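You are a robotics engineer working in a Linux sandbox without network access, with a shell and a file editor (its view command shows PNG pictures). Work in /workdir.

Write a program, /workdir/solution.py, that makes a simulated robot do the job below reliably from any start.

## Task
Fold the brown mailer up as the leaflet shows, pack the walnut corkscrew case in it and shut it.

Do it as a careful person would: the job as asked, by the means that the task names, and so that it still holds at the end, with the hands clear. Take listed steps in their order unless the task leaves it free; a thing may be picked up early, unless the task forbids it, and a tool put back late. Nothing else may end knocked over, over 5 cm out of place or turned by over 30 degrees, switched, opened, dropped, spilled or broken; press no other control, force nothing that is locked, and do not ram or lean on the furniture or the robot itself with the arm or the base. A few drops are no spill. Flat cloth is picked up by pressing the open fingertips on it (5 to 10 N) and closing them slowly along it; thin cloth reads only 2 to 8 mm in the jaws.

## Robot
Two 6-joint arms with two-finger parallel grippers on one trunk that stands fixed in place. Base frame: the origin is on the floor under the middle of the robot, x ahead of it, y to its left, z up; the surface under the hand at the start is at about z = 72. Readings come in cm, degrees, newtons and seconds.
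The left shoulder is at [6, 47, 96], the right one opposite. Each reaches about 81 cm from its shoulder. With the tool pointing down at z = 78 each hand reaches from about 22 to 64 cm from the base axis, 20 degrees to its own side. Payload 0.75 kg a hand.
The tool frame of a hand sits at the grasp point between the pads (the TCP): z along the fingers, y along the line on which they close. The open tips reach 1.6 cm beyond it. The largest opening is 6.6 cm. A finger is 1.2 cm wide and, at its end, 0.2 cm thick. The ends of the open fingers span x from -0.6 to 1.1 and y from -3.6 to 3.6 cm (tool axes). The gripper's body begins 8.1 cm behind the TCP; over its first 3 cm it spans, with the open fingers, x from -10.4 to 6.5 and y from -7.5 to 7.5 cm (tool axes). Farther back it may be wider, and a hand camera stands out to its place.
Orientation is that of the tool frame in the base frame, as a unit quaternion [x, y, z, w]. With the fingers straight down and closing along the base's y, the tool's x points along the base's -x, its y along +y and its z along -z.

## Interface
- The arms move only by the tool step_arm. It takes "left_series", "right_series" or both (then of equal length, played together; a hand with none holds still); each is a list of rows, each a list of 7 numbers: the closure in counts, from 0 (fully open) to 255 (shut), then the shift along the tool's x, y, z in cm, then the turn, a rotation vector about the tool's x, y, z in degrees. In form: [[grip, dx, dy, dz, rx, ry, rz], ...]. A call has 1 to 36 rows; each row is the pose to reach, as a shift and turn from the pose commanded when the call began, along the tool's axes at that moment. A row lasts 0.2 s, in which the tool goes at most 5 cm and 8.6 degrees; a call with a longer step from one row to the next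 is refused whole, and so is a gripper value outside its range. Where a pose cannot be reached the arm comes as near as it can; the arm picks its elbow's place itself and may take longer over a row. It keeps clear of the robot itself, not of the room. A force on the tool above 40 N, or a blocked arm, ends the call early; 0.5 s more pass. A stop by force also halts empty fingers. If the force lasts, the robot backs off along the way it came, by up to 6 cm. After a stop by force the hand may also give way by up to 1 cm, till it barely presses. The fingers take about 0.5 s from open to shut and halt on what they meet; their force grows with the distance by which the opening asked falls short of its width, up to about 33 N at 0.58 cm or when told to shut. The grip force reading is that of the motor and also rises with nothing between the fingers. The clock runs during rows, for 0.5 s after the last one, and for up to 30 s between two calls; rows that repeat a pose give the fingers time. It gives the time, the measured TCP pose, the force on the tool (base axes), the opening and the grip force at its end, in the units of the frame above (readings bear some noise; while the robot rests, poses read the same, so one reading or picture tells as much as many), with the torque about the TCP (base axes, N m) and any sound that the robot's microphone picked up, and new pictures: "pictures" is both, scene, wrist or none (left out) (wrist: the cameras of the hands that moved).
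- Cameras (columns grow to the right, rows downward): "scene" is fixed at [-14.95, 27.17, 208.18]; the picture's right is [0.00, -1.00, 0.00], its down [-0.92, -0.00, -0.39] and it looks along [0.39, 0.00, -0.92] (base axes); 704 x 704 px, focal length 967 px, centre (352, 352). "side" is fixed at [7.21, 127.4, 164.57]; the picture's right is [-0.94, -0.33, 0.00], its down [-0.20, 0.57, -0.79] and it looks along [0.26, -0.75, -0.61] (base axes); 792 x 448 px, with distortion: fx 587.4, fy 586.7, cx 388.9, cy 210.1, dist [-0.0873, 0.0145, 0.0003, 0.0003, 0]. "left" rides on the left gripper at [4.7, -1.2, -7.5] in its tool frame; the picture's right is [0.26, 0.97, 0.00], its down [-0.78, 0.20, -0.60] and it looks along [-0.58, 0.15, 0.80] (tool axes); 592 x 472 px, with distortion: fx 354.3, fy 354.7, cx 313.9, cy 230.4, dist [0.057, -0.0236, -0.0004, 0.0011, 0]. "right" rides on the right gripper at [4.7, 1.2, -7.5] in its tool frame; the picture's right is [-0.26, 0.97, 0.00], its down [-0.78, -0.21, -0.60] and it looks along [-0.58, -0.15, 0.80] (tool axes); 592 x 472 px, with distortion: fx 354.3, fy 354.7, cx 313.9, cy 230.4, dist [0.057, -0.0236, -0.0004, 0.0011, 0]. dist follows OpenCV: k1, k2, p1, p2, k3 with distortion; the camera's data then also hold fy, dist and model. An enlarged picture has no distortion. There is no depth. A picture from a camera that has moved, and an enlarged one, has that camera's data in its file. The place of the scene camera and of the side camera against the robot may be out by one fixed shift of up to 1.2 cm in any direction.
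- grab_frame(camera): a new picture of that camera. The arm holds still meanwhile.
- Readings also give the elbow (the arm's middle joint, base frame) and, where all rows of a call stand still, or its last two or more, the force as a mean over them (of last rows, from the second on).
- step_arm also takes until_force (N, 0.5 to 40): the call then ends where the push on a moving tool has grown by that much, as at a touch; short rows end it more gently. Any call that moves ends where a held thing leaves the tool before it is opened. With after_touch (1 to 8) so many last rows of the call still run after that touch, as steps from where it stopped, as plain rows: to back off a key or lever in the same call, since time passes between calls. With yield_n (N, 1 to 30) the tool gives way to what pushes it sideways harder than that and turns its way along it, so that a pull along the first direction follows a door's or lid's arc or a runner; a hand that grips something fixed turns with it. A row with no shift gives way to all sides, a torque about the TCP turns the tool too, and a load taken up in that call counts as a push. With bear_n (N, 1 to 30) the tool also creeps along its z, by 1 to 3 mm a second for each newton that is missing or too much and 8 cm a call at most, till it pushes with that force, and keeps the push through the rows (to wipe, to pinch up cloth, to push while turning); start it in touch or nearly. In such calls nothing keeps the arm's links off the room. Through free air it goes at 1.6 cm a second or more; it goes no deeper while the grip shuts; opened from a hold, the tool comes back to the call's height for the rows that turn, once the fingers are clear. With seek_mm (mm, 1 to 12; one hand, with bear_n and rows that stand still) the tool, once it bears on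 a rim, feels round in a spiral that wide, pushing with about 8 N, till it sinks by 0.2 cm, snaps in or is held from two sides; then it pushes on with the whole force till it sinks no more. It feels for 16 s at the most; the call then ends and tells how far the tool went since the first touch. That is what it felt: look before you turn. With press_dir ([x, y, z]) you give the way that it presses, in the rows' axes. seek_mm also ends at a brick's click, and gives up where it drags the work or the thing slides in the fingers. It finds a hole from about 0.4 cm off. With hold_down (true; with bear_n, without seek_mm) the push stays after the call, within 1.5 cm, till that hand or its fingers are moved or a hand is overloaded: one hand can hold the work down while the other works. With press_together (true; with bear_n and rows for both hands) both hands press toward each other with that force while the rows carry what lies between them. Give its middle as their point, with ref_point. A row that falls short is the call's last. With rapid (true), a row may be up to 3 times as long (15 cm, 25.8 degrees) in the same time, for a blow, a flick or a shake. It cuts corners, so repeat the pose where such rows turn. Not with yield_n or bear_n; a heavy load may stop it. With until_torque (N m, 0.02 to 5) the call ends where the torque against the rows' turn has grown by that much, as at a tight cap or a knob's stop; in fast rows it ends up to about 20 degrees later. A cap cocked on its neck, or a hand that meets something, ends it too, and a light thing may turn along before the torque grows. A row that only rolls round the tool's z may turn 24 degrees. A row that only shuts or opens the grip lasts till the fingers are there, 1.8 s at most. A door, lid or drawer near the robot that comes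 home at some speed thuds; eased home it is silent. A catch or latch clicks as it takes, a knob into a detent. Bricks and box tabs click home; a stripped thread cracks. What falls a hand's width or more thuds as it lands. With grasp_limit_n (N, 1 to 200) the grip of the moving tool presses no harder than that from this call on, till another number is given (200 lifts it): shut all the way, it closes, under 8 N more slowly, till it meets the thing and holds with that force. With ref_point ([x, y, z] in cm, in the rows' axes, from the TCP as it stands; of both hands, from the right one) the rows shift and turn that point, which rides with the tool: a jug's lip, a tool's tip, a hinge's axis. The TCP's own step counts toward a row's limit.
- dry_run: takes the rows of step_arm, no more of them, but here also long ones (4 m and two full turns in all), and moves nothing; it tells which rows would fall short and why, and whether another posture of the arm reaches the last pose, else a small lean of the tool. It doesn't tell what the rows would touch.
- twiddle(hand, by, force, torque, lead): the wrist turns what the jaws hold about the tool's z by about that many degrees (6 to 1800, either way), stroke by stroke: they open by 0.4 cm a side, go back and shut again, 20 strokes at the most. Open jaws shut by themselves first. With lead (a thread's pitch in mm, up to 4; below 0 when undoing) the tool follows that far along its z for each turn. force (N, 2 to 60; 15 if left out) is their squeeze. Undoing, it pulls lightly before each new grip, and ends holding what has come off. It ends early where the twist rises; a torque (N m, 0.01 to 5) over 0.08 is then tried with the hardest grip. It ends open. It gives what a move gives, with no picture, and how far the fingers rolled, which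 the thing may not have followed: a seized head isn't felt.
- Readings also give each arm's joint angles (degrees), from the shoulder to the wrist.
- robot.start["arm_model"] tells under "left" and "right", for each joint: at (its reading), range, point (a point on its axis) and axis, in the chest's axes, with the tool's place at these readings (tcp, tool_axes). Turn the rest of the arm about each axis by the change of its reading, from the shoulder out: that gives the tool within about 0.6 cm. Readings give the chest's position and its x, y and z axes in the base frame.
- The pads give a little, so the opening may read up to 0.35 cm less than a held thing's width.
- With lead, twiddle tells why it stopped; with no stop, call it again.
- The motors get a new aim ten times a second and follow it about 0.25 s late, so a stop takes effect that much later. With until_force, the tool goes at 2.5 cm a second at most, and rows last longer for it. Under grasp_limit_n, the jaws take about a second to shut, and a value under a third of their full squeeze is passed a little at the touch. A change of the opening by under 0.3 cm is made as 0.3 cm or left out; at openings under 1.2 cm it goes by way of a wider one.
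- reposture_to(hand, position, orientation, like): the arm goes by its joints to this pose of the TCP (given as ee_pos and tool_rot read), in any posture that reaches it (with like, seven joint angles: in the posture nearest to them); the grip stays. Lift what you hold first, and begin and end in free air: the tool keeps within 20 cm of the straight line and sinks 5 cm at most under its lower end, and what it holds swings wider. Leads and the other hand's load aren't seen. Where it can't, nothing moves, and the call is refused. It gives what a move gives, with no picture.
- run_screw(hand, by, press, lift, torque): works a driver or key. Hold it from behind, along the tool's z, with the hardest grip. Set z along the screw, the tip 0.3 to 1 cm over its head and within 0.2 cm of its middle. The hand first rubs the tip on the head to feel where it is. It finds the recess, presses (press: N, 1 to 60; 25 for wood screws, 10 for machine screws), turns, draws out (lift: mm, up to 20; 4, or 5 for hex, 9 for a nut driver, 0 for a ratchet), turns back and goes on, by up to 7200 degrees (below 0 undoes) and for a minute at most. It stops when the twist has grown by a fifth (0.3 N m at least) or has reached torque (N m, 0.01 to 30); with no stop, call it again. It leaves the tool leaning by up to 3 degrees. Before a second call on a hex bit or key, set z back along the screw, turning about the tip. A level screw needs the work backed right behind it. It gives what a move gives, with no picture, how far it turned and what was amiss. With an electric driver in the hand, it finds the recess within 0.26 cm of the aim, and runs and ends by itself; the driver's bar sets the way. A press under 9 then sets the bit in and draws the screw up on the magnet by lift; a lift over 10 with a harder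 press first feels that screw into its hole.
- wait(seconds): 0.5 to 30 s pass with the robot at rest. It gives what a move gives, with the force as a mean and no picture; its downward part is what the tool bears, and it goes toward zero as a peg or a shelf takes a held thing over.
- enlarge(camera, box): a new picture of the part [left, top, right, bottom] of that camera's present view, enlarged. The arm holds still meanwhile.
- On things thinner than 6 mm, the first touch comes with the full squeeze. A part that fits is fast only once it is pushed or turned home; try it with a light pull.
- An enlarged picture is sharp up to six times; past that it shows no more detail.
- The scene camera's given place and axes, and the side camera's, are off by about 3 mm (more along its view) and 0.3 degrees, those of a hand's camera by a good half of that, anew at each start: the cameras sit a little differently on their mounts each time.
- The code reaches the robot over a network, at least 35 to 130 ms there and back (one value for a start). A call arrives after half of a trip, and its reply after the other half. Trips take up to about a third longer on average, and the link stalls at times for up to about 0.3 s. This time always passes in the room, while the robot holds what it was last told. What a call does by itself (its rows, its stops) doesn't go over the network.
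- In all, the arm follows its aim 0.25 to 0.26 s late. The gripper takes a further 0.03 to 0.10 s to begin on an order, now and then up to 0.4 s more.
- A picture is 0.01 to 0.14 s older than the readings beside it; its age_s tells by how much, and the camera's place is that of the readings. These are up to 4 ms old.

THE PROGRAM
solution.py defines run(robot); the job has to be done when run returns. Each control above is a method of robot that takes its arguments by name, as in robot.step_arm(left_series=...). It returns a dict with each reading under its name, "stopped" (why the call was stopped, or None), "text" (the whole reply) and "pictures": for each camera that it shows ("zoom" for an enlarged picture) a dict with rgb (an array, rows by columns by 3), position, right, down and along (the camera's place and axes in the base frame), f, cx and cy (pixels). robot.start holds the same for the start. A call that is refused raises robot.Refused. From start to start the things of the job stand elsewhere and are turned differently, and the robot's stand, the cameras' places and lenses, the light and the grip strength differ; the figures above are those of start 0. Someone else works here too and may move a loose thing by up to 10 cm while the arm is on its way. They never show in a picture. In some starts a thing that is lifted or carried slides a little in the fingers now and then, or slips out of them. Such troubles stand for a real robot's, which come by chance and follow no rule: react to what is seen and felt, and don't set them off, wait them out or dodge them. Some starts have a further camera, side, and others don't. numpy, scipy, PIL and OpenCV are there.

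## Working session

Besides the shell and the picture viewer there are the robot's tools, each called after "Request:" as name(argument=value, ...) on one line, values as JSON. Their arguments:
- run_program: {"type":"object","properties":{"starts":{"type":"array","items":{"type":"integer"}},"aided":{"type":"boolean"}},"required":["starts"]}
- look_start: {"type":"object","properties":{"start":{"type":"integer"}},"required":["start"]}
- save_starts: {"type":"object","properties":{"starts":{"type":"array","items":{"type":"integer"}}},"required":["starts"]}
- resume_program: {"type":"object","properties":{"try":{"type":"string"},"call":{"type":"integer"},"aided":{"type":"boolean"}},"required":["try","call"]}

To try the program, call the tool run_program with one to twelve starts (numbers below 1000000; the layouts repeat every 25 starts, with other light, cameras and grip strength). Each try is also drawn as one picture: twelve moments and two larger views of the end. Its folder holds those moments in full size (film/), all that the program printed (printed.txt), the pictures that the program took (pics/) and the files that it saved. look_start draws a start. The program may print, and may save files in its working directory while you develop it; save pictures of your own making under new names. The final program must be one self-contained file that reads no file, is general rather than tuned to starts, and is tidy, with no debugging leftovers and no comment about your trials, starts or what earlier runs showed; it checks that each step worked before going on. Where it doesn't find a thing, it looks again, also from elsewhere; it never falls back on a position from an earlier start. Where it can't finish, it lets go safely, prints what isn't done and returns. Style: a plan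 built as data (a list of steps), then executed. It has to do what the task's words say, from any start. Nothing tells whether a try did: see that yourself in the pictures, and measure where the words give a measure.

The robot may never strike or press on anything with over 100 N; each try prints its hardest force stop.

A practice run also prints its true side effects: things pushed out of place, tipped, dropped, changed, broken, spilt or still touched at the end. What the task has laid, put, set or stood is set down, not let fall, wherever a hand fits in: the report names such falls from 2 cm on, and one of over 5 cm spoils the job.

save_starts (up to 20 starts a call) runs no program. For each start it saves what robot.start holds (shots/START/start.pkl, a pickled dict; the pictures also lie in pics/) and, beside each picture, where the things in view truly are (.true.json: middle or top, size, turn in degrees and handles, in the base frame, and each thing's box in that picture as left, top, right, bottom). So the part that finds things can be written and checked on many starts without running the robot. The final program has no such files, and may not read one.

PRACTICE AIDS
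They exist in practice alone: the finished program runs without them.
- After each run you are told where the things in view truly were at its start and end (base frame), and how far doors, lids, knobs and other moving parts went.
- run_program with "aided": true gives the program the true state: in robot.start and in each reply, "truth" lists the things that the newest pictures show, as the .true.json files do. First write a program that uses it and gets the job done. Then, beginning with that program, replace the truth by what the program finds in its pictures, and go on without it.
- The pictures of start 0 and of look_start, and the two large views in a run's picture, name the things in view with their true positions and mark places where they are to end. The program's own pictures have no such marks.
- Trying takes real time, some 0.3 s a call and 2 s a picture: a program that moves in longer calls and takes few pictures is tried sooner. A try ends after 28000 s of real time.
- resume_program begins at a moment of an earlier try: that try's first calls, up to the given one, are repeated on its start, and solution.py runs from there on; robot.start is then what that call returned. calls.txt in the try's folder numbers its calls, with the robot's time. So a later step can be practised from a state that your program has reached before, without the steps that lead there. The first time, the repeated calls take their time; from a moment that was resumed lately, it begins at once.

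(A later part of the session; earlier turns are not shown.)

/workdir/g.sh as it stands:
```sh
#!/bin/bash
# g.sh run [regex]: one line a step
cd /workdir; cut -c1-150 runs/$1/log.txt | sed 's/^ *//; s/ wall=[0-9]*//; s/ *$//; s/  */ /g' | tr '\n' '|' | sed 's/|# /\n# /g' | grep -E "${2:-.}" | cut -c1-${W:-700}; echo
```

Request:
run_program(starts=[30,48,34,49,52,61,67,72], aided=true)

```text
start 30: the program ran to its end; ended at 1395 s after 663 calls; force stops 6, the hardest at 40 N; side effects: none; picture: runs/083_start30/film.png
truly, at the start (base frame, cm): brown mailer middle [26.6, 11.9, 72.1], turned -83.0 degrees; walnut corkscrew case middle [42.8, -10.9, 73.4], turned 38.0 degrees; brown mailer inside top [27.0, 11.9, 72.3], turned -83.0 degrees; brown mailer left lid wing middle [40.3, 23.1, 72.1], turned to 0.0 degrees (shut 90.0, open 0.0); brown mailer left back ear middle [32.6, 23.4, 72.1], turned to 0.0 degrees (shut 90.0, open 0.0); brown mailer lid middle [41.4, 13.7, 72.1], turned to -0.0 degrees (shut 90.0, open 0.0); brown mailer left outer wall middle [25.2, 23.0, 72.1], turned to -0.0 degrees (shut 90.0, open 0.0); brown mailer left wall top middle [24.8, 25.7, 72.1], turned to -0.0 degrees (shut 90.0, open 0.0); brown mailer back wall middle [34.1, 12.8, 72.1], turned to -0.0 degrees (shut 90.0, open 0.0); brown mailer left inner wall middle [24.5, 28.4, 72.1], turned to 0.0 degrees (shut 90.0, open 0.0); brown mailer tuck flap middle [48.4, 14.6, 72.1], turned to 0.0 degrees (shut 90.0, open 0.0); brown mailer left front ear middle [17.9, 21.5, 72.1], turned to -0.0 degrees (shut 90.0, open 0.0); brown mailer right lid wing middle [42.7, 4.4, 72.1], turned to 0.0 degrees (shut 90.0, open 0.0); brown mailer right back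 ear middle [35.3, 2.2, 72.1], turned to 0.0 degrees (shut 90.0, open 0.0); brown mailer front wall middle [19.1, 10.9, 72.1], turned to 0.0 degrees (shut 90.0, open 0.0); mailer leaflet middle [64.2, 45.6, 85.3], turned -93.0 degrees
truly, at the end (base frame, cm): brown mailer middle [39.5, 0.7, 72.1], turned -90.0 degrees; walnut corkscrew case middle [38.4, 0.0, 73.7], turned 101.0 degrees; brown mailer inside top [39.9, 0.7, 72.3], turned -90.0 degrees; grooved oak batten middle [43.0, 59.0, 81.1], turned -90.0 degrees; brown mailer left wall top middle [39.5, 9.3, 77.0], turned to 83.0 degrees (shut 90.0, open 0.0); brown mailer right wall top middle [39.5, -7.8, 77.0], turned to 83.3 degrees (shut 90.0, open 0.0); brown mailer left front ear middle [36.5, 9.2, 74.4], turned to 89.8 degrees (shut 90.0, open 0.0); brown mailer left outer wall middle [39.5, 9.6, 74.6], turned to 89.5 degrees (shut 90.0, open 0.0); brown mailer left inner wall middle [39.5, 8.9, 74.7], turned to 96.1 degrees (shut 90.0, open 0.0); brown mailer left lid wing middle [39.5, 8.2, 75.0], turned to 98.0 degrees (shut 90.0, open 0.0); brown mailer right front ear middle [36.5, -7.8, 74.4], turned to 89.4 degrees (shut 90.0, open 0.0); brown mailer right outer wall middle [39.5, -8.1, 74.6], turned to 89.4 degrees (shut 90.0, open 0.0); brown mailer left back ear middle [42.4, 9.2, 74.4], turned to 89.6 degrees (shut 90.0, open 0.0); brown mailer right inner wall middle [39.5, -7.4, 74.7], turned to 95.8 degrees (shut 90.0, open 0.0); brown mailer right lid wing middle [39.5, -6.9, 75.0], turned to 92.0 degrees (shut 90.0, open 0.0); grooved oak batten middle [50.0, 59.0, 81.1], turned -90.0 degrees
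truly, parts that move: brown mailer left lid wing turns from 90 (shut) to 0 (open) degrees: 0 at the start, -0.1 to 172 on the way, 98 at the end; brown mailer left back ear turns from 90 (shut) to 0 (open) degrees: 0 at the start, -31.4 to 158.4 on the way, 89.6 at the end; brown mailer lid turns from 90 (shut) to 0 (open) degrees: -0 at the start, -8.4 to 91.5 on the way, 91.3 at the end; brown mailer left outer wall turns from 90 (shut) to 0 (open) degrees: -0 at the start, -0 to 91.1 on the way, 89.5 at the end; brown mailer left wall top turns from 90 (shut) to 0 (open) degrees: -0 at the start, -4.1 to 98.9 on the way, 83 at the end; brown mailer back wall turns from 90 (shut) to 0 (open) degrees: -0 at the start, -0 to 149.2 on the way, 91.2 at the end; brown mailer left inner wall turns from 90 (shut) to 0 (open) degrees: 0 at the start, -6.6 to 110.1 on the way, 96.1 at the end; brown mailer tuck flap turns from 90 (shut) to 0 (open) degrees: 0 at the start, -3.7 to 135.2 on the way, 88.1 at the end
    stopped: stopped in row 8 (left hand): the force on the tool passed its limit at 40 N (the readings are from after the stop); the commanded pose is now the measured one
    stopped: stopped in row 7 (left hand): the force on the tool passed its limit at 40 N (the readings are from after the stop); the commanded pose is now the measured one
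    stopped: stopped in row 6 (left hand): the force on the tool passed its limit at 40 N (the readings are from after the stop); the commanded pose is now the measured one
    stopped: stopped in row 6 (left hand): the force on the tool passed its limit at 40 N (the readings are from after the stop); the commanded pose is now the measured one
    stopped: stopped in row 7 (left hand): the force on the tool passed its limit at 40 N (the readings are from after the stop); the commanded pose is now the measured one
    stopped: stopped in row 7 (left hand): the force on the tool passed its limit at 40 N (the readings are from after the stop); the commanded pose is now the measured one
    stopped: a pose was out of reach
Done: the case is in the mailer and the mailer is shut.

start 48: the program ran to its end; ended at 1266 s after 583 calls; force stops 0; side effects: none; picture: runs/083_start48/film.png
truly, at the start (base frame, cm): brown mailer middle [36.8, 9.0, 72.1], turned -62.0 degrees; walnut corkscrew case middle [59.2, -11.9, 73.4], turned 135.0 degrees; brown mailer inside top [37.2, 9.2, 72.3], turned -62.0 degrees; brown mailer left back ear middle [38.4, 21.9, 72.1], turned to 0.0 degrees (shut 90.0, open 0.0); brown mailer left lid wing middle [45.8, 24.3, 72.1], turned to 0.0 degrees (shut 90.0, open 0.0); brown mailer back wall middle [43.5, 12.5, 72.1], turned to -0.0 degrees (shut 90.0, open 0.0); brown mailer left outer wall middle [31.6, 18.9, 72.1], turned to -0.0 degrees (shut 90.0, open 0.0); brown mailer lid middle [50.1, 15.9, 72.1], turned to -0.0 degrees (shut 90.0, open 0.0); brown mailer left wall top middle [30.3, 21.4, 72.1], turned to -0.0 degrees (shut 90.0, open 0.0); brown mailer left inner wall middle [29.1, 23.7, 72.1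], turned to 0.0 degrees (shut 90.0, open 0.0); brown mailer tuck flap middle [56.3, 19.2, 72.1], turned to 0.0 degrees (shut 90.0, open 0.0); brown mailer left front ear middle [25.3, 15.0, 72.1], turned to -0.0 degrees (shut 90.0, open 0.0); brown mailer front wall middle [30.2, 5.5, 72.1], turned to 0.0 degrees (shut 90.0, open 0.0); brown mailer right lid wing middle [54.5, 7.7, 72.1], turned to 0.0 degrees (shut 90.0, open 0.0); brown mailer right back ear middle [48.4, 3.0, 72.1], turned to 0.0 degrees (shut 90.0, open 0.0); brown mailer right outer wall middle [42.1, -1.0, 72.1], turned to -0.0 degrees (shut 90.0, open 0.0)
truly, at the end (base frame, cm): brown mailer middle [40.1, 0.5, 72.1], turned -95.0 degrees; walnut corkscrew case middle [40.5, 0.1, 73.7], turned -96.0 degrees; brown mailer inside top [40.5, 0.5, 72.3], turned -95.0 degrees; grooved oak batten middle [48.0, 54.0, 81.1], turned -90.0 degrees; brown mailer left wall top middle [40.8, 9.0, 77.0], turned to 81.8 degrees (shut 90.0, open 0.0); brown mailer left front ear middle [37.8, 9.3, 74.4], turned to 89.4 degrees (shut 90.0, open 0.0); oval beech biscuit middle [29.9, 56.6, 73.7], turned -90.0 degrees; oval beech biscuit middle [34.3, 56.6, 73.7], turned -90.0 degrees; brown mailer left lid wing middle [40.5, 8.0, 75.7], turned to 98.7 degrees (shut 90.0, open 0.0); brown mailer left outer wall middle [40.8, 9.4, 74.6], turned to 89.5 degrees (shut 90.0, open 0.0); brown mailer right wall top middle [39.4, -7.9, 77.0], turned to 82.1 degrees (shut 90.0, open 0.0); brown mailer left inner wall middle [40.7, 8.7, 74.7], turned to 97.3 degrees (shut 90.0, open 0.0); oval beech biscuit middle [38.7, 56.6, 73.7], turned -90.0 degrees; brown mailer left back ear middle [43.7, 8.8, 74.4], turned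 to 89.4 degrees (shut 90.0, open 0.0); brown mailer right front ear middle [36.4, -7.7, 74.4], turned to 89.4 degrees (shut 90.0, open 0.0); grooved oak batten middle [55.0, 54.0, 81.1], turned -90.0 degrees
truly, parts that move: brown mailer left back ear turns from 90 (shut) to 0 (open) degrees: 0 at the start, -30.6 to 153.5 on the way, 89.4 at the end; brown mailer left lid wing turns from 90 (shut) to 0 (open) degrees: 0 at the start, -1 to 172 on the way, 98.7 at the end; brown mailer back wall turns from 90 (shut) to 0 (open) degrees: -0 at the start, -0 to 149 on the way, 91.3 at the end; brown mailer left outer wall turns from 90 (shut) to 0 (open) degrees: -0 at the start, -0 to 90.7 on the way, 89.5 at the end; brown mailer lid turns from 90 (shut) to 0 (open) degrees: -0 at the start, -8.7 to 90.1 on the way, 84.3 at the end; brown mailer left wall top turns from 90 (shut) to 0 (open) degrees: -0 at the start, -4.6 to 98.8 on the way, 81.8 at the end; brown mailer left inner wall turns from 90 (shut) to 0 (open) degrees: 0 at the start, -7.2 to 106.1 on the way, 97.3 at the end; brown mailer tuck flap turns from 90 (shut) to 0 (open) degrees: 0 at the start, -2.7 to 143.9 on the way, 94.6 at the end
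Done: the case is in the mailer and the mailer is shut.

start 34: the program ran to its end; ended at 1230 s after 566 calls; force stops 0; side effects: none; picture: runs/083_start34/film.png
truly, at the start (base frame, cm): brown mailer middle [37.6, 7.9, 72.1], turned 12.0 degrees; walnut corkscrew case middle [44.0, -13.7, 73.4], turned -29.0 degrees; brown mailer inside top [37.5, 8.3, 72.3], turned 12.0 degrees; brown mailer lid middle [34.5, 22.5, 72.1], turned to -0.0 degrees (shut 90.0, open 0.0); brown mailer back wall middle [36.0, 15.3, 72.1], turned to -0.0 degrees (shut 90.0, open 0.0); brown mailer tuck flap middle [33.1, 29.4, 72.1], turned to 0.0 degrees (shut 90.0, open 0.0); brown mailer right lid wing middle [43.7, 24.6, 72.1], turned to 0.0 degrees (shut 90.0, open 0.0); brown mailer left lid wing middle [25.3, 20.7, 72.1], turned to 0.0 degrees (shut 90.0, open 0.0); brown mailer left front ear middle [28.7, -1.6, 72.1], turned to -0.0 degrees (shut 90.0, open 0.0); brown mailer right back ear middle [46.5, 17.4, 72.1], turned to 0.0 degrees (shut 90.0, open 0.0); brown mailer left back ear middle [25.6, 12.9, 72.1], turned to 0.0 degrees (shut 90.0, open 0.0); brown mailer front wall middle [39.2, 0.5, 72.1], turned to 0.0 degrees (shut 90.0, open 0.0); brown mailer right outer wall middle [48.6, 10.2, 72.1], turned to -0.0 degrees (shut 90.0, open 0.0); brown mailer left outer wall middle [26.6, 5.5, 72.1], turned to -0.0 degrees (shut 90.0, open 0.0); brown mailer right wall top middle [51.3, 10.8, 72.1], turned to 0.0 degrees (shut 90.0, open 0.0); brown mailer left wall top middle [23.9, 5.0, 72.1], turned to -0.0 degrees (shut 90.0, open 0.0)
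truly, at the end (base frame, cm): brown mailer middle [40.5, 1.5, 72.1], turned -90.0 degrees; walnut corkscrew case middle [40.8, 0.8, 73.7], turned 88.0 degrees; brown mailer inside top [40.9, 1.5, 72.3], turned -90.0 degrees; grooved oak batten middle [43.0, 59.0, 81.1], turned -90.0 degrees; brown mailer left wall top middle [40.5, 10.0, 77.0], turned to 82.4 degrees (shut 90.0, open 0.0); brown mailer left front ear middle [37.6, 10.0, 74.4], turned to 89.4 degrees (shut 90.0, open 0.0); brown mailer left outer wall middle [40.5, 10.3, 74.6], turned to 89.4 degrees (shut 90.0, open 0.0); brown mailer left inner wall middle [40.5, 9.6, 74.7], turned to 96.6 degrees (shut 90.0, open 0.0); brown mailer right wall top middle [40.5, -7.0, 77.0], turned to 83.1 degrees (shut 90.0, open 0.0); brown mailer left lid wing middle [40.6, 8.9, 75.0], turned to 98.0 degrees (shut 90.0, open 0.0); brown mailer left back ear middle [43.4, 10.0, 74.4], turned to 89.4 degrees (shut 90.0, open 0.0); grooved oak batten middle [50.0, 59.0, 81.1], turned -90.0 degrees; brown mailer right front ear middle [37.5, -7.0, 74.4], turned to 89.4 degrees (shut 90.0, open 0.0); brown mailer right outer wall middle [40.5, -7.4, 74.6], turned to 89.4 degrees (shut 90.0, open 0.0); brown mailer right inner wall middle [40.5, -6.7, 74.7], turned to 96.0 degrees (shut 90.0, open 0.0); brown mailer right lid wing middle [40.5, -6.0, 75.0], turned to 97.4 degrees (shut 90.0, open 0.0)
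truly, parts that move: brown mailer lid turns from 90 (shut) to 0 (open) degrees: -0 at the start, -8.1 to 91.5 on the way, 91.4 at the end; brown mailer back wall turns from 90 (shut) to 0 (open) degrees: -0 at the start, -0 to 149.7 on the way, 91.1 at the end; brown mailer tuck flap turns from 90 (shut) to 0 (open) degrees: 0 at the start, 0 to 125.6 on the way, 88 at the end; brown mailer right lid wing turns from 90 (shut) to 0 (open) degrees: 0 at the start, 0 to 172 on the way, 97.4 at the end; brown mailer left lid wing turns from 90 (shut) to 0 (open) degrees: 0 at the start, -1 to 172 on the way, 98 at the end; brown mailer left front ear turns from 90 (shut) to 0 (open) degrees: -0 at the start, -20.4 to 164.7 on the way, 89.4 at the end; brown mailer right back ear turns from 90 (shut) to 0 (open) degrees: 0 at the start, -33.2 to 155.1 on the way, 89.4 at the end; brown mailer left back ear turns from 90 (shut) to 0 (open) degrees: 0 at the start, -33.2 to 156.1 on the way, 89.4 at the end
Done: the case is in the mailer and the mailer is shut.

start 49: the program ran to its end; ended at 1228 s after 583 calls; force stops 1, the hardest at 40 N; side effects: none; picture: runs/083_start49/film.png
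truly, at the start (base frame, cm): brown mailer middle [31.6, 12.9, 72.1], turned -105.0 degrees; walnut corkscrew case middle [58.9, -4.7, 73.4], turned 19.0 degrees; brown mailer inside top [32.0, 12.8, 72.3], turned -105.0 degrees; brown mailer left inner wall middle [36.0, 28.9, 72.1], turned to 0.0 degrees (shut 90.0, open 0.0); brown mailer left wall top middle [35.3, 26.4, 72.1], turned to -0.0 degrees (shut 90.0, open 0.0); brown mailer left outer wall middle [34.6, 23.8, 72.1], turned to -0.0 degrees (shut 90.0, open 0.0); brown mailer left front ear middle [27.3, 25.2, 72.1], turned to -0.0 degrees (shut 90.0, open 0.0); brown mailer left back ear middle [41.6, 21.3, 72.1], turned to 0.0 degrees (shut 90.0, open 0.0); brown mailer left lid wing middle [48.6, 18.0, 72.1], turned to 0.0 degrees (shut 90.0, open 0.0); brown mailer front wall middle [24.4, 14.9, 72.1], turned to 0.0 degrees (shut 90.0, open 0.0); brown mailer back wall middle [38.9, 10.9, 72.1], turned to -0.0 degrees (shut 90.0, open 0.0); grooved oak batten middle [43.0, 59.0, 81.1], turned -90.0 degrees; grooved oak batten middle [50.0, 59.0, 81.1], turned -90.0 degrees; mailer leaflet middle [65.5, 42.2, 85.3], turned -96.0 degrees; brown mailer lid middle [46.1, 9.0, 72.1], turned to -0.0 degrees (shut 90.0, open 0.0); brown mailer tuck flap middle [52.8, 7.1, 72.1], turned to 0.0 degrees (shut 90.0, open 0.0)
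truly, at the end (base frame, cm): brown mailer middle [40.3, 1.3, 72.1], turned -90.0 degrees; walnut corkscrew case middle [40.7, 1.8, 73.7], turned 89.0 degrees; brown mailer inside top [40.7, 1.3, 72.3], turned -90.0 degrees; grooved oak batten middle [43.0, 59.0, 81.1], turned -90.0 degrees; brown mailer left wall top middle [40.2, 9.8, 77.0], turned to 82.9 degrees (shut 90.0, open 0.0); brown mailer left front ear middle [37.3, 9.8, 74.4], turned to 89.4 degrees (shut 90.0, open 0.0); brown mailer right wall top middle [40.4, -7.3, 77.0], turned to 81.6 degrees (shut 90.0, open 0.0); brown mailer left outer wall middle [40.2, 10.1, 74.6], turned to 89.4 degrees (shut 90.0, open 0.0); brown mailer left inner wall middle [40.2, 9.4, 74.7], turned to 96.2 degrees (shut 90.0, open 0.0); brown mailer left lid wing middle [40.3, 8.7, 75.0], turned to 97.8 degrees (shut 90.0, open 0.0); brown mailer right front ear middle [37.4, -7.3, 74.4], turned to 89.4 degrees (shut 90.0, open 0.0); grooved oak batten middle [50.0, 59.0, 81.1], turned -90.0 degrees; brown mailer left back ear middle [43.1, 9.8, 74.4], turned to 89.4 degrees (shut 90.0, open 0.0); brown mailer right outer wall middle [40.4, -7.6, 74.6], turned to 89.5 degrees (shut 90.0, open 0.0); brown mailer right inner wall middle [40.4, -6.9, 74.7], turned to 97.5 degrees (shut 90.0, open 0.0); brown mailer right lid wing middle [40.4, -6.2, 75.0], turned to 97.8 degrees (shut 90.0, open 0.0)
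truly, parts that move: brown mailer left inner wall turns from 90 (shut) to 0 (open) degrees: 0 at the start, 0 to 109.4 on the way, 96.2 at the end; brown mailer left wall top turns from 90 (shut) to 0 (open) degrees: -0 at the start, -0 to 98.6 on the way, 82.9 at the end; brown mailer left outer wall turns from 90 (shut) to 0 (open) degrees: -0 at the start, -0 to 91.4 on the way, 89.4 at the end; brown mailer left front ear turns from 90 (shut) to 0 (open) degrees: -0 at the start, -24.3 to 168.7 on the way, 89.4 at the end; brown mailer left back ear turns from 90 (shut) to 0 (open) degrees: 0 at the start, -31.3 to 163.2 on the way, 89.4 at the end; brown mailer left lid wing turns from 90 (shut) to 0 (open) degrees: 0 at the start, 0 to 172 on the way, 97.8 at the end; brown mailer front wall turns from 90 (shut) to 0 (open) degrees: 0 at the start, 0 to 144.8 on the way, 89.4 at the end; brown mailer back wall turns from 90 (shut) to 0 (open) degrees: -0 at the start, -0 to 149.2 on the way, 91.1 at the end
    stopped: the case is no longer where it was seen
    stopped: the finger slipped off the edge
    stopped: stopped in row 7 (right hand): the force on the tool passed its limit at 40 N (the readings are from after the stop); the commanded pose is now the measured one
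Done: the case is in the mailer and the mailer is shut.

start 52: the program ran to its end; ended at 1260 s after 589 calls; force stops 1, the hardest at 40 N; side effects: none; picture: runs/083_start52/film.png
truly, at the start (base frame, cm): brown mailer middle [29.2, 1.5, 72.1], turned -78.0 degrees; walnut corkscrew case middle [58.2, -10.7, 73.4], turned 57.0 degrees; brown mailer inside top [29.6, 1.6, 72.3], turned -78.0 degrees; brown mailer right inner wall middle [32.7, -14.8, 72.1], turned to 0.0 degrees (shut 90.0, open 0.0); brown mailer right wall top middle [32.1, -12.2, 72.1], turned to 0.0 degrees (shut 90.0, open 0.0); brown mailer right outer wall middle [31.6, -9.5, 72.1], turned to -0.0 degrees (shut 90.0, open 0.0); brown mailer right back ear middle [38.7, -7.4, 72.1], turned to 0.0 degrees (shut 90.0, open 0.0); brown mailer right front ear middle [24.2, -10.5, 72.1], turned to -0.0 degrees (shut 90.0, open 0.0); brown mailer left back ear middle [34.2, 13.5, 72.1], turned to 0.0 degrees (shut 90.0, open 0.0); brown mailer back wall middle [36.6, 3.1, 72.1], turned to -0.0 degrees (shut 90.0, open 0.0); brown mailer left outer wall middle [26.9, 12.5, 72.1], turned to -0.0 degrees (shut 90.0, open 0.0); brown mailer right lid wing middle [45.9, -4.5, 72.1], turned to 0.0 degrees (shut 90.0, open 0.0); brown mailer left wall top middle [26.3, 15.2, 72.1], turned to -0.0 degrees (shut 90.0, open 0.0); brown mailer left lid wing middle [42.0, 13.9, 72.1], turned to 0.0 degrees (shut 90.0, open 0.0); brown mailer lid middle [43.8, 4.6, 72.1], turned to -0.0 degrees (shut 90.0, open 0.0); brown mailer left inner wall middle [25.7, 17.8, 72.1], turned to 0.0 degrees (shut 90.0, open 0.0)
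truly, at the end (base frame, cm): brown mailer middle [40.7, 0.9, 72.1], turned -91.0 degrees; walnut corkscrew case middle [41.2, 0.7, 73.7], turned 89.0 degrees; brown mailer inside top [41.1, 0.9, 72.3], turned -91.0 degrees; brown mailer left wall top middle [40.8, 9.4, 77.0], turned to 83.3 degrees (shut 90.0, open 0.0); grooved oak batten middle [43.0, 59.0, 81.1], turned -90.0 degrees; brown mailer left front ear middle [37.8, 9.4, 74.4], turned to 89.4 degrees (shut 90.0, open 0.0); brown mailer left outer wall middle [40.8, 9.7, 74.6], turned to 89.4 degrees (shut 90.0, open 0.0); brown mailer left inner wall middle [40.8, 9.0, 74.7], turned to 95.8 degrees (shut 90.0, open 0.0); brown mailer right wall top middle [40.6, -7.7, 77.0], turned to 83.3 degrees (shut 90.0, open 0.0); brown mailer left lid wing middle [40.8, 8.3, 75.0], turned to 97.3 degrees (shut 90.0, open 0.0); brown mailer left back ear middle [43.7, 9.3, 74.4], turned to 89.4 degrees (shut 90.0, open 0.0); brown mailer right front ear middle [37.7, -7.6, 74.4], turned to 89.4 degrees (shut 90.0, open 0.0); grooved oak batten middle [50.0, 59.0, 81.1], turned -90.0 degrees; brown mailer right outer wall middle [40.6, -8.0, 74.6], turned to 89.4 degrees (shut 90.0, open 0.0); brown mailer right inner wall middle [40.6, -7.3, 74.7], turned to 95.8 degrees (shut 90.0, open 0.0); brown mailer right lid wing middle [40.7, -6.6, 75.0], turned to 97.9 degrees (shut 90.0, open 0.0)
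truly, parts that move: brown mailer right inner wall turns from 90 (shut) to 0 (open) degrees: 0 at the start, 0 to 109.8 on the way, 95.8 at the end; brown mailer right wall top turns from 90 (shut) to 0 (open) degrees: 0 at the start, -0.8 to 98.7 on the way, 83.3 at the end; brown mailer right outer wall turns from 90 (shut) to 0 (open) degrees: -0 at the start, -0.6 to 90.7 on the way, 89.4 at the end; brown mailer right back ear turns from 90 (shut) to 0 (open) degrees: 0 at the start, -32.4 to 156 on the way, 89.4 at the end; brown mailer right front ear turns from 90 (shut) to 0 (open) degrees: -0 at the start, -40.2 to 169.2 on the way, 89.4 at the end; brown mailer left back ear turns from 90 (shut) to 0 (open) degrees: 0 at the start, -32.4 to 161.6 on the way, 89.4 at the end; brown mailer back wall turns from 90 (shut) to 0 (open) degrees: -0 at the start, -0 to 149.5 on the way, 91.1 at the end; brown mailer left outer wall turns from 90 (shut) to 0 (open) degrees: -0 at the start, -0 to 90.7 on the way, 89.4 at the end
    stopped: stopped in row 9 (right hand): the force on the tool passed its limit at 40 N (the readings are from after the stop); the commanded pose is now the measured one
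Done: the case is in the mailer and the mailer is shut.

start 61: the program ran to its end; ended at 1182 s after 551 calls; force stops 0; side effects: none; picture: runs/083_start61/film.png
truly, at the start (base frame, cm): brown mailer middle [36.6, 15.6, 72.1], turned -62.0 degrees; walnut corkscrew case middle [55.6, -7.8, 73.4], turned -121.0 degrees; brown mailer inside top [37.0, 15.7, 72.3], turned -62.0 degrees; brown mailer left back ear middle [38.1, 28.5, 72.1], turned to 0.0 degrees (shut 90.0, open 0.0); brown mailer left lid wing middle [45.5, 30.9, 72.1], turned to 0.0 degrees (shut 90.0, open 0.0); brown mailer back wall middle [43.3, 19.1, 72.1], turned to -0.0 degrees (shut 90.0, open 0.0); brown mailer lid middle [49.8, 22.6, 72.1], turned to -0.0 degrees (shut 90.0, open 0.0); brown mailer left outer wall middle [31.3, 25.5, 72.1], turned to -0.0 degrees (shut 90.0, open 0.0); brown mailer left wall top middle [30.1, 27.9, 72.1], turned to -0.0 degrees (shut 90.0, open 0.0); brown mailer left inner wall middle [28.8, 30.2, 72.1], turned to 0.0 degrees (shut 90.0, open 0.0); brown mailer tuck flap middle [56.0, 25.9, 72.1], turned to 0.0 degrees (shut 90.0, open 0.0); brown mailer left front ear middle [25.1, 21.5, 72.1], turned to -0.0 degrees (shut 90.0, open 0.0); brown mailer right lid wing middle [54.3, 14.3, 72.1], turned to 0.0 degrees (shut 90.0, open 0.0); brown mailer right back ear middle [48.2, 9.6, 72.1], turned to 0.0 degrees (shut 90.0, open 0.0); brown mailer front wall middle [30.0, 12.0, 72.1], turned to 0.0 degrees (shut 90.0, open 0.0); brown mailer right outer wall middle [41.9, 5.6, 72.1], turned to -0.0 degrees (shut 90.0, open 0.0)
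truly, at the end (base frame, cm): brown mailer middle [40.5, 0.9, 72.1], turned -86.0 degrees; walnut corkscrew case middle [41.2, 0.2, 73.7], turned -90.0 degrees; brown mailer inside top [40.9, 0.9, 72.3], turned -86.0 degrees; brown mailer left wall top middle [39.9, 9.4, 77.0], turned to 81.9 degrees (shut 90.0, open 0.0); brown mailer left front ear middle [36.9, 9.2, 74.4], turned to 89.4 degrees (shut 90.0, open 0.0); brown mailer left outer wall middle [39.9, 9.7, 74.6], turned to 89.5 degrees (shut 90.0, open 0.0); brown mailer right wall top middle [41.1, -7.6, 77.0], turned to 80.1 degrees (shut 90.0, open 0.0); brown mailer left inner wall middle [39.9, 9.0, 74.7], turned to 97.2 degrees (shut 90.0, open 0.0); brown mailer left lid wing middle [40.0, 8.3, 75.0], turned to 97.9 degrees (shut 90.0, open 0.0); brown mailer left back ear middle [42.8, 9.6, 74.4], turned to 89.4 degrees (shut 90.0, open 0.0); brown mailer right front ear middle [38.2, -7.8, 74.4], turned to 89.4 degrees (shut 90.0, open 0.0); brown mailer right outer wall middle [41.2, -7.9, 74.6], turned to 89.5 degrees (shut 90.0, open 0.0); brown mailer right inner wall middle [41.1, -7.2, 74.7], turned to 98.9 degrees (shut 90.0, open 0.0); brown mailer right lid wing middle [41.1, -6.6, 75.0], turned to 97.7 degrees (shut 90.0, open 0.0); brown mailer right back ear middle [44.0, -7.4, 74.4], turned to 89.4 degrees (shut 90.0, open 0.0); grooved oak batten middle [48.0, 64.0, 81.1], turned -90.0 degrees
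truly, parts that move: brown mailer left back ear turns from 90 (shut) to 0 (open) degrees: 0 at the start, -29.7 to 156.9 on the way, 89.4 at the end; brown mailer left lid wing turns from 90 (shut) to 0 (open) degrees: 0 at the start, -0.5 to 172 on the way, 97.9 at the end; brown mailer back wall turns from 90 (shut) to 0 (open) degrees: -0 at the start, -0 to 148.8 on the way, 91.2 at the end; brown mailer lid turns from 90 (shut) to 0 (open) degrees: -0 at the start, -10.2 to 91.2 on the way, 91.2 at the end; brown mailer left outer wall turns from 90 (shut) to 0 (open) degrees: -0 at the start, -0 to 90.8 on the way, 89.5 at the end; brown mailer left wall top turns from 90 (shut) to 0 (open) degrees: -0 at the start, -0 to 99 on the way, 81.9 at the end; brown mailer left inner wall turns from 90 (shut) to 0 (open) degrees: 0 at the start, 0 to 104.8 on the way, 97.2 at the end; brown mailer tuck flap turns from 90 (shut) to 0 (open) degrees: 0 at the start, -1.3 to 121.2 on the way, 88.3 at the end
Done: the case is in the mailer and the mailer is shut.

start 67: the program ran to its end; ended at 1192 s after 579 calls; force stops 0; side effects: none; picture: runs/083_start67/film.png
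truly, at the start (base frame, cm): brown mailer middle [40.1, 27.0, 72.1], turned -83.0 degrees; walnut corkscrew case middle [50.1, 1.7, 73.4], turned 177.0 degrees; brown mailer inside top [40.5, 27.0, 72.3], turned -83.0 degrees; brown mailer left inner wall middle [38.2, 43.5, 72.1], turned to 0.0 degrees (shut 90.0, open 0.0); brown mailer left wall top middle [38.5, 40.9, 72.1], turned to -0.0 degrees (shut 90.0, open 0.0); brown mailer left outer wall middle [38.8, 38.1, 72.1], turned to -0.0 degrees (shut 90.0, open 0.0); brown mailer left front ear middle [31.5, 36.8, 72.1], turned to -0.0 degrees (shut 90.0, open 0.0); brown mailer left back ear middle [46.3, 38.4, 72.1], turned to 0.0 degrees (shut 90.0, open 0.0); grooved oak batten middle [48.0, 69.0, 81.1], turned -90.0 degrees; brown mailer front wall middle [32.6, 26.1, 72.1], turned to 0.0 degrees (shut 90.0, open 0.0); brown mailer left lid wing middle [54.0, 38.0, 72.1], turned to 0.0 degrees (shut 90.0, open 0.0); oval beech biscuit middle [34.3, 71.6, 73.7], turned -90.0 degrees; oval beech biscuit middle [29.9, 71.6, 73.7], turned -90.0 degrees; oval beech biscuit middle [38.7, 71.6, 73.7], turned -90.0 degrees; grooved oak batten middle [55.0, 69.0, 81.1], turned -90.0 degrees; brown mailer back wall middle [47.6, 27.8, 72.1], turned to -0.0 degrees (shut 90.0, open 0.0)
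truly, at the end (base frame, cm): brown mailer middle [39.5, 1.4, 72.1], turned -92.0 degrees; walnut corkscrew case middle [40.3, 0.7, 73.7], turned -97.0 degrees; brown mailer inside top [39.9, 1.4, 72.3], turned -92.0 degrees; brown mailer left wall top middle [39.8, 9.9, 77.0], turned to 83.0 degrees (shut 90.0, open 0.0); brown mailer left front ear middle [36.8, 10.0, 74.4], turned to 89.5 degrees (shut 90.0, open 0.0); brown mailer left outer wall middle [39.8, 10.2, 74.6], turned to 89.4 degrees (shut 90.0, open 0.0); brown mailer right wall top middle [39.2, -7.1, 77.0], turned to 81.0 degrees (shut 90.0, open 0.0); brown mailer left inner wall middle [39.7, 9.5, 74.7], turned to 96.0 degrees (shut 90.0, open 0.0); brown mailer left lid wing middle [39.7, 8.9, 75.1], turned to 97.2 degrees (shut 90.0, open 0.0); brown mailer left back ear middle [42.6, 9.8, 74.4], turned to 89.4 degrees (shut 90.0, open 0.0); brown mailer right front ear middle [36.3, -7.0, 74.4], turned to 89.4 degrees (shut 90.0, open 0.0); brown mailer right outer wall middle [39.2, -7.5, 74.6], turned to 89.5 degrees (shut 90.0, open 0.0); brown mailer right inner wall middle [39.2, -6.8, 74.7], turned to 98.0 degrees (shut 90.0, open 0.0); brown mailer right lid wing middle [39.3, -6.1, 75.0], turned to 97.0 degrees (shut 90.0, open 0.0); brown mailer right back ear middle [42.1, -7.2, 74.4], turned to 89.4 degrees (shut 90.0, open 0.0); brown mailer lid middle [39.5, 1.4, 76.7], turned to 91.1 degrees (shut 90.0, open 0.0)
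truly, parts that move: brown mailer left inner wall turns from 90 (shut) to 0 (open) degrees: 0 at the start, 0 to 109.8 on the way, 96 at the end; brown mailer left wall top turns from 90 (shut) to 0 (open) degrees: -0 at the start, -0 to 98.9 on the way, 83 at the end; brown mailer left outer wall turns from 90 (shut) to 0 (open) degrees: -0 at the start, -0.1 to 90.8 on the way, 89.4 at the end; brown mailer left front ear turns from 90 (shut) to 0 (open) degrees: -0 at the start, -25.3 to 164.8 on the way, 89.5 at the end; brown mailer left back ear turns from 90 (shut) to 0 (open) degrees: 0 at the start, -33.2 to 159.8 on the way, 89.4 at the end; brown mailer front wall turns from 90 (shut) to 0 (open) degrees: 0 at the start, 0 to 145.2 on the way, 89.3 at the end; brown mailer left lid wing turns from 90 (shut) to 0 (open) degrees: 0 at the start, -0.8 to 172 on the way, 97.2 at the end; brown mailer back wall turns from 90 (shut) to 0 (open) degrees: -0 at the start, -0 to 149.7 on the way, 91.2 at the end
Done: the case is in the mailer and the mailer is shut.

start 72: the program ran to its end; ended at 1285 s after 616 calls; force stops 3, the hardest at 40 N; side effects: none; picture: runs/083_start72/film.png
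truly, at the start (base frame, cm): brown mailer middle [30.2, 14.0, 72.1], turned -95.0 degrees; walnut corkscrew case middle [43.4, -14.2, 73.4], turned 23.0 degrees; brown mailer inside top [30.6, 13.9, 72.3], turned -95.0 degrees; brown mailer left back ear middle [38.6, 23.9, 72.1], turned to 0.0 degrees (shut 90.0, open 0.0); brown mailer left outer wall middle [31.2, 25.2, 72.1], turned to -0.0 degrees (shut 90.0, open 0.0); brown mailer back wall middle [37.7, 13.3, 72.1], turned to -0.0 degrees (shut 90.0, open 0.0); brown mailer left wall top middle [31.5, 27.9, 72.1], turned to -0.0 degrees (shut 90.0, open 0.0); brown mailer left lid wing middle [46.1, 21.9, 72.1], turned to 0.0 degrees (shut 90.0, open 0.0); brown mailer left inner wall middle [31.8, 30.5, 72.1], turned to 0.0 degrees (shut 90.0, open 0.0); brown mailer right back ear middle [36.5, 2.6, 72.1], turned to 0.0 degrees (shut 90.0, open 0.0); brown mailer right inner wall middle [28.6, -2.6, 72.1], turned to 0.0 degrees (shut 90.0, open 0.0); brown mailer lid middle [45.1, 12.6, 72.1], turned to -0.0 degrees (shut 90.0, open 0.0); brown mailer right wall top middle [28.8, 0.1, 72.1], turned to 0.0 degrees (shut 90.0, open 0.0); brown mailer right outer wall middle [29.1, 2.8, 72.1], turned to -0.0 degrees (shut 90.0, open 0.0); brown mailer left front ear middle [23.8, 25.3, 72.1], turned to -0.0 degrees (shut 90.0, open 0.0); brown mailer front wall middle [22.7, 14.7, 72.1], turned to 0.0 degrees (shut 90.0, open 0.0)
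truly, at the end (base frame, cm): brown mailer middle [40.4, 1.7, 72.1], turned -89.0 degrees; walnut corkscrew case middle [40.8, 1.4, 73.7], turned 90.0 degrees; brown mailer inside top [40.8, 1.7, 72.3], turned -89.0 degrees; grooved oak batten middle [38.0, 54.0, 81.1], turned -90.0 degrees; grooved oak batten middle [45.0, 54.0, 81.1], turned -90.0 degrees; brown mailer left wall top middle [40.3, 10.2, 77.0], turned to 82.7 degrees (shut 90.0, open 0.0); oval beech biscuit middle [28.7, 56.6, 73.7], turned -90.0 degrees; oval beech biscuit middle [33.1, 56.6, 73.7], turned -90.0 degrees; brown mailer left front ear middle [37.3, 10.1, 74.4], turned to 89.4 degrees (shut 90.0, open 0.0); oval beech biscuit middle [24.3, 56.6, 73.7], turned -90.0 degrees; brown mailer left outer wall middle [40.3, 10.5, 74.6], turned to 89.4 degrees (shut 90.0, open 0.0); brown mailer left inner wall middle [40.3, 9.8, 74.7], turned to 96.4 degrees (shut 90.0, open 0.0); brown mailer left lid wing middle [40.3, 9.1, 75.1], turned to 97.9 degrees (shut 90.0, open 0.0); brown mailer right wall top middle [40.6, -6.8, 77.0], turned to 82.2 degrees (shut 90.0, open 0.0); oval beech biscuit middle [19.9, 56.6, 73.7], turned -90.0 degrees; mailer leaflet middle [61.5, 40.2, 85.3], turned -79.0 degrees
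truly, parts that move: brown mailer left back ear turns from 90 (shut) to 0 (open) degrees: 0 at the start, -30.5 to 160.6 on the way, 89.4 at the end; brown mailer left outer wall turns from 90 (shut) to 0 (open) degrees: -0 at the start, -0 to 90.9 on the way, 89.4 at the end; brown mailer back wall turns from 90 (shut) to 0 (open) degrees: -0 at the start, -0 to 149 on the way, 91.3 at the end; brown mailer left wall top turns from 90 (shut) to 0 (open) degrees: -0 at the start, -0 to 98.8 on the way, 82.7 at the end; brown mailer left lid wing turns from 90 (shut) to 0 (open) degrees: 0 at the start, -0.5 to 172 on the way, 97.9 at the end; brown mailer left inner wall turns from 90 (shut) to 0 (open) degrees: 0 at the start, 0 to 109.8 on the way, 96.4 at the end; brown mailer right back ear turns from 90 (shut) to 0 (open) degrees: 0 at the start, -30.5 to 157.9 on the way, 89.4 at the end; brown mailer right inner wall turns from 90 (shut) to 0 (open) degrees: 0 at the start, 0 to 109.5 on the way, 96.9 at the end
    stopped: stopped in row 4 (left hand): the force on the tool passed its limit at 40 N (the readings are from after the stop); the commanded pose is now the measured one
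    stopped: stopped in row 4 (left hand): the force on the tool passed its limit at 40 N (the readings are from after the stop); the commanded pose is now the measured one
    stopped: stopped in row 4 (left hand): the force on the tool passed its limit at 40 N (the readings are from after the stop); the commanded pose is now the measured one
Done: the case is in the mailer and the mailer is shut.
```

```bash
cd /workdir; for s in 30 48 34 49 52 61 67 72; do echo "== $s"; grep -n "!\|(scene" runs/083_start$s/log.txt | cut -c1-110 | sed 's/  */ /g' | tr '\n' '|'; echo; done; W=1100 ./g.sh 083_start48 "the lid  *t=|the lid t=|lid home|tuck" | tail -4
```

```text
== 30
78: => B=88 lbe=-13 lid=10 rbe=-13 @35.4,4.4 -84 (scene: lid=52) |115: => B=86 ro=49 rt=42 @39.5,3.1 -88 (scene: rt=63) |128: => F=90 rfe=90 ri=108 ro=90 rt=81 @38.4,2.6 -88 (scene: ri=96 rt=84) |147: => lbe=90 lfe=90 li=97 lo=89 lt=82 @39.1,1.1 -88 POSE![0.96 0.02 0.26] (scene: lo=78) |156: => lid=-2 @39.0,1.8 -86 CASE!([38.9, 0.3, 73.7], 93.0, 0) case@39.6,-0.9 93 |159: => @28.7,2.4 -76 CASE!([26.3, 0.3, 73.7], 105.0, 0) |163: => @28.9,2.3 -76 CASE!([26.6, 0.2, 73.7], 106.0, 0) |179: => lw=97 @39.5,1.2 -90 ri!96 |187: => lid=7 tuck=50 @40.4,1.3 -87 (scene: tuck=57) |197: => lid=42 tuck=76 @39.7,1.0 -91 ri!96 |206: => lid=93 tuck=90 @39.8,0.9 -90 ri!96 rw!92 |
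== 48
171: => lid=53 tuck=82 @39.4,1.0 -97 (scene: lid=88 tuck=85) |
== 34
130: => F=90 lfe=90 li=108 lo=89 lt=81 @39.0,2.1 -90 li!97 (scene: li=96 lt=72) |139: => lid=-1 @39.1,1.9 -88 li!97 packed |144: => rw=97 @38.7,2.2 -90 li!97 |147: => @39.8,1.2 -91 li!97 |152: => lw=97 @39.5,1.0 -89 li!97 |160: => lid=6 tuck=52 @40.3,1.0 -86 li!97 |162: => @40.3,1.4 -90 li!97 |172: => lid=93 tuck=82 @40.1,1.4 -90 li!97 |
== 49
139: => lbe=90 lfe=90 li=97 lo=89 lt=82 @38.5,1.8 -91 lw!8 |148: => lid=-3 @38.6,1.5 -87 lw!8 packed |151: => @39.6,1.3 -89 lw!8 |156: => rw=98 @39.3,1.5 -91 lw!8 |
== 52
65: => B=87 lbe=-13 lid=11 rbe=-13 @34.8,4.5 -84 (scene: lid=54) |137: => lbe=90 lfe=90 li=108 lo=89 lt=81 @39.6,1.4 -89 li!96 (scene: li=96 lt=72) |140: => @38.2,2.4 -89 li!96 |149: => lid=-1 @38.3,2.2 -88 li!96 packed |152: => @40.4,1.1 -91 li!96 |157: => rw=97 @40.0,1.3 -93 li!96 |162: => lw=96 @40.1,1.2 -94 li!96 |170: => lid=6 tuck=52 @40.8,1.1 -91 li!96 |179: => lid=93 tuck=82 @40.6,1.2 -91 li!96 (scene: tuck=91) |
== 61
88: => @38.2,2.3 -89 rfe!90 |131: => lfe=90 li=99 lo=89 lt=90 @38.7,1.8 -89 lt!82 (scene: lt=81) |140: => lid=-1 @38.7,1.7 -86 lt!82 packed |143: => @40.1,1.3 -91 lt!82 |148: => rw=97 @39.7,1.6 -93 lt!82 |153: => lw=96 @39.3,1.3 -91 lt!82 |161: => lid=8 tuck=47 @40.3,1.1 -86 lt!82 |171: => lid=92 tuck=91 @40.2,1.1 -86 lt!82 (scene: lid=20 tuck=109) |
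== 67
131: => lbe=90 lfe=90 li=108 lo=90 lt=81 @39.2,2.3 -91 li!96 (scene: li=96 lt=72) |134: => @38.0,2.6 -88 li!96 |143: => lid=-0 @37.9,2.5 -85 li!96 packed |146: => @41.0,0.9 -92 li!96 |151: => rw=97 @40.8,1.1 -93 li!96 |156: => lw=100 @40.6,1.0 -92 li!96 |164: => lid=7 tuck=50 @41.4,1.0 -89 li!96 |166: => @40.2,1.5 -91 li!96 |176: => lid=93 tuck=82 @39.9,1.4 -92 li!96 |
== 72
56: => B=88 lbe=-13 lid=10 rbe=-13 @34.9,4.4 -84 (scene: lid=48) |124: => B=88 rbe=90 rfe=90 ri=97 ro=90 rt=82 @38.8,2.7 -89 (scene: rbe=94 rfe=96 ri=90 rt=90) |146: => lbe=90 lfe=90 li=108 lo=89 lt=81 @38.5,2.0 -88 li!97 (scene: li=96 lt=72) |155: => lid=-1 @38.9,1.8 -85 li!97 packed |158: => @40.0,1.4 -90 li!96 |163: => rw=97 @39.7,1.7 -92 li!96 |168: => lw=97 @39.5,1.5 -91 li!96 |176: => lid=7 tuck=51 @40.3,1.5 -87 li!96 (scene: lid=3 tuck=76) |186: => lid=93 tuck=90 @39.9,1.4 -89 li!96 |
# close the lid t=1114 call=525|held L(-0.2 0.0 -0.2) g6.6 F19 B=90 F=90 lid=1 ri=97 @40.5,0.8 -92|at R(-0.1 -0.2 -0.2) g4.6 F5 H(-0.2 0.0 -0.2)F19 B=90 F=90 lid=1 ri=97 @40.5,0.8 -92|pushed R(0.7 0.8 -0.5) g3.8 F8 H(-0.3 0.0 -0.2)F17 B=91 F=90 lid=12 ri=97 tuck=122 @40.5,0.8 -92|pinched R(1.6 1.0 -0.9) g3.2 F20 H(-0.2 -0.0 -0.2)F22 B=92 F=90 lid=11 ri=97 tuck=139 @39.7,0.5 -96|entered R(1.1 1.0 -0.4) g2.8 F7 H(-0.2 -0.0 -0.2)F19 B=92 F=90 lid=76 ri=97 tuck=144 @39.7,0.5 -96|pressed R(1.1 1.1 0.4) g4.9 F27 H(-0.3 -0.0 -0.2)F17 F=89 lid=82 ri=97 tuck=96 @39.7,0.5 -96|off H(-0.3 0.1 -0.2)F19 B=91 F=90 lid=50 tuck=83 @39.7,0.6 -97|=> lid=53 tuck=82 @39.4,1.0 -97 (scene: lid=88 tuck=85)
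# set the mailer square for the lid t=1175 call=547|=> @39.7,1.1 -95
# close the lid t=1207 call=561|held L(-0.2 -0.1 -0.2) g6.6 F19 B=91 F=90 lid=50 ri=97 @40.1,0.6 -95|at R(0.2 -0.0 -0.1) g4.6 F6 H(-0.2 -0.0 -0.2)F18 B=91 F=90 lid=51 tuck=85 @40.1,0.6 -95|pushed R(0.8 2.0 -0.2) g3.9 F13 H(-0.4 -0.1 -0.2)F16 B=89 F=90 lid=47 ri=97 tuck=136 @40.1,0.6 -95|TXT stopped in row 8 (right hand): the held thing left the tool; the commanded pose is now the measured one|pinched R(0.6 0.9 -0.6) g3.0 F3 H(-0.4 -0.1 -0.2)F19 B=91 F=90 lid=57 ri=97 tuck=133 @40.0,0.6 -95|entered R(-0.1 0.5 0.7) g2.9 F3 H(-0.4 -0.1 -0.2)F17 B=90 F=90 lid=73 tuck=122 @40.1,0.6 -95|pressed R(0.3 0.1 -0.1) g5.0 F6 H(-0.4 -0.1 -0.2)F19 F=89 lid=89 ri=97 tuck=91 @40.1,0.6 -95|off H(-0.4 -0.1 -0.2)F18 B=91 F=89 lid=89 tuck=91 @40.1,0.5 -95|=> lid=89 tuck=84 @39.6,1.0 -95|END Done: the case is in the mailer and the mailer is shut.|
```

```bash
cd /workdir; for s in 30 49 52 72; do echo "== $s"; W=2000 ./g.sh 083_start$s "FAIL" | sed 's/|TXT[^|]*//; s/FAIL <run_path>.Failed://; s/the force on the tool passed its limit at//; s/(the readings[^|]*//' | cut -c1-520; done
```

```text
== 30
# set the mailer square for the front wall t=57 call=50| stopped in row 8 (left hand):  40 N |=> @26.9,12.0 -82
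# set the mailer square for the front wall t=81 call=63| stopped in row 7 (left hand):  40 N |=> @27.5,11.4 -82
# set the mailer square for the front wall t=104 call=76| stopped in row 6 (left hand):  40 N |=> @27.4,11.2 -82
# set the mailer square for the front wall t=128 call=89| stopped in row 6 (left hand):  40 N |=> @27.6,11.2 -82
# set the mailer square for the front wall t=151 call=102| stopped in row 7 (left hand):  40 N |=> @27.9,10.7 -82
# set the mailer square for the front wall t=174 call=115| stopped in row 7 (left hand):  40 N |=> @28.2,9.9 -82
# set the mailer square for packing t=1054 call=516| a pose was out of reach|=> @28.9,2.3 -76 CASE!([26.6, 0.2, 73.7], 106.0, 0)

== 49
# move the case out of the way of the front wall t=37 call=36|band 20.4375 [ 1.41 -0.05]| the case is no longer where it was seen|=> @31.2,12.7 -105 case@58.3,-5.0 19
# raise the front wall t=151 call=122|held R(0.2 0.0 -0.0) g6.6 F17 @39.2,4.7 -91|lifted L(-0.7 2.9 0.4) g6.6 F13 H(0.5 -0.4 -0.0)F21 @38.8,4.5 -90|rolled L(-0.4 3.3 1.0) g6.6 F9 H(0.5 -0.4 -0.0)F22 @38.8,4.5 -90| the finger slipped off the edge|=> @38.0,3.9 -90
# raise the front wall t=197 call=143|held R(0.3 0.1 0.0) g6.6 F17 @38.5,4.2 -90|lifted L(0.0 0.2 0.0) g6.6 F8 H(0.6 -0.1 -0.0)F20 F=4 @38.4,4.1 -90| stopped in row 7 (right hand):  40 N |=> @38.2,3.7 -92

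== 52
# raise the front wall t=168 call=122|held R(0.2 0.1 -0.1) g6.6 F17 @37.9,4.2 -90|lifted L(0.1 -0.0 0.1) g6.6 F13 H(0.5 -0.1 -0.1)F22 F=4 @37.9,4.1 -90|rolled L(-0.5 0.4 -0.3) g6.6 F18 H(0.7 0.0 -0.1)F21 F=10 @38.3,4.0 -92| stopped in row 9 (right hand):  40 N |=> F=11 @38.5,4.2 -94

== 72
# fold in the left back ear t=378 call=213|gripped R(-0.2 -0.1 0.0) g0.2 F15 B=85 F=89 rbe=-13 @38.9,2.8 -89| stopped in row 4 (left hand):  40 N |=> @38.4,2.5 -88
# fold in the left back ear t=413 call=232|gripped R(0.2 -0.3 -0.8) g0.2 F10 B=85 F=89 rbe=-13 @38.7,2.8 -88| stopped in row 4 (left hand):  40 N |=> @38.2,2.5 -87
# fold in the left back ear t=448 call=251|gripped R(-0.1 -0.2 -0.3) g0.2 F11 B=85 F=89 rbe=-13 @38.8,2.8 -87| stopped in row 4 (left hand):  40 N |=> @38.2,2.5 -86
```

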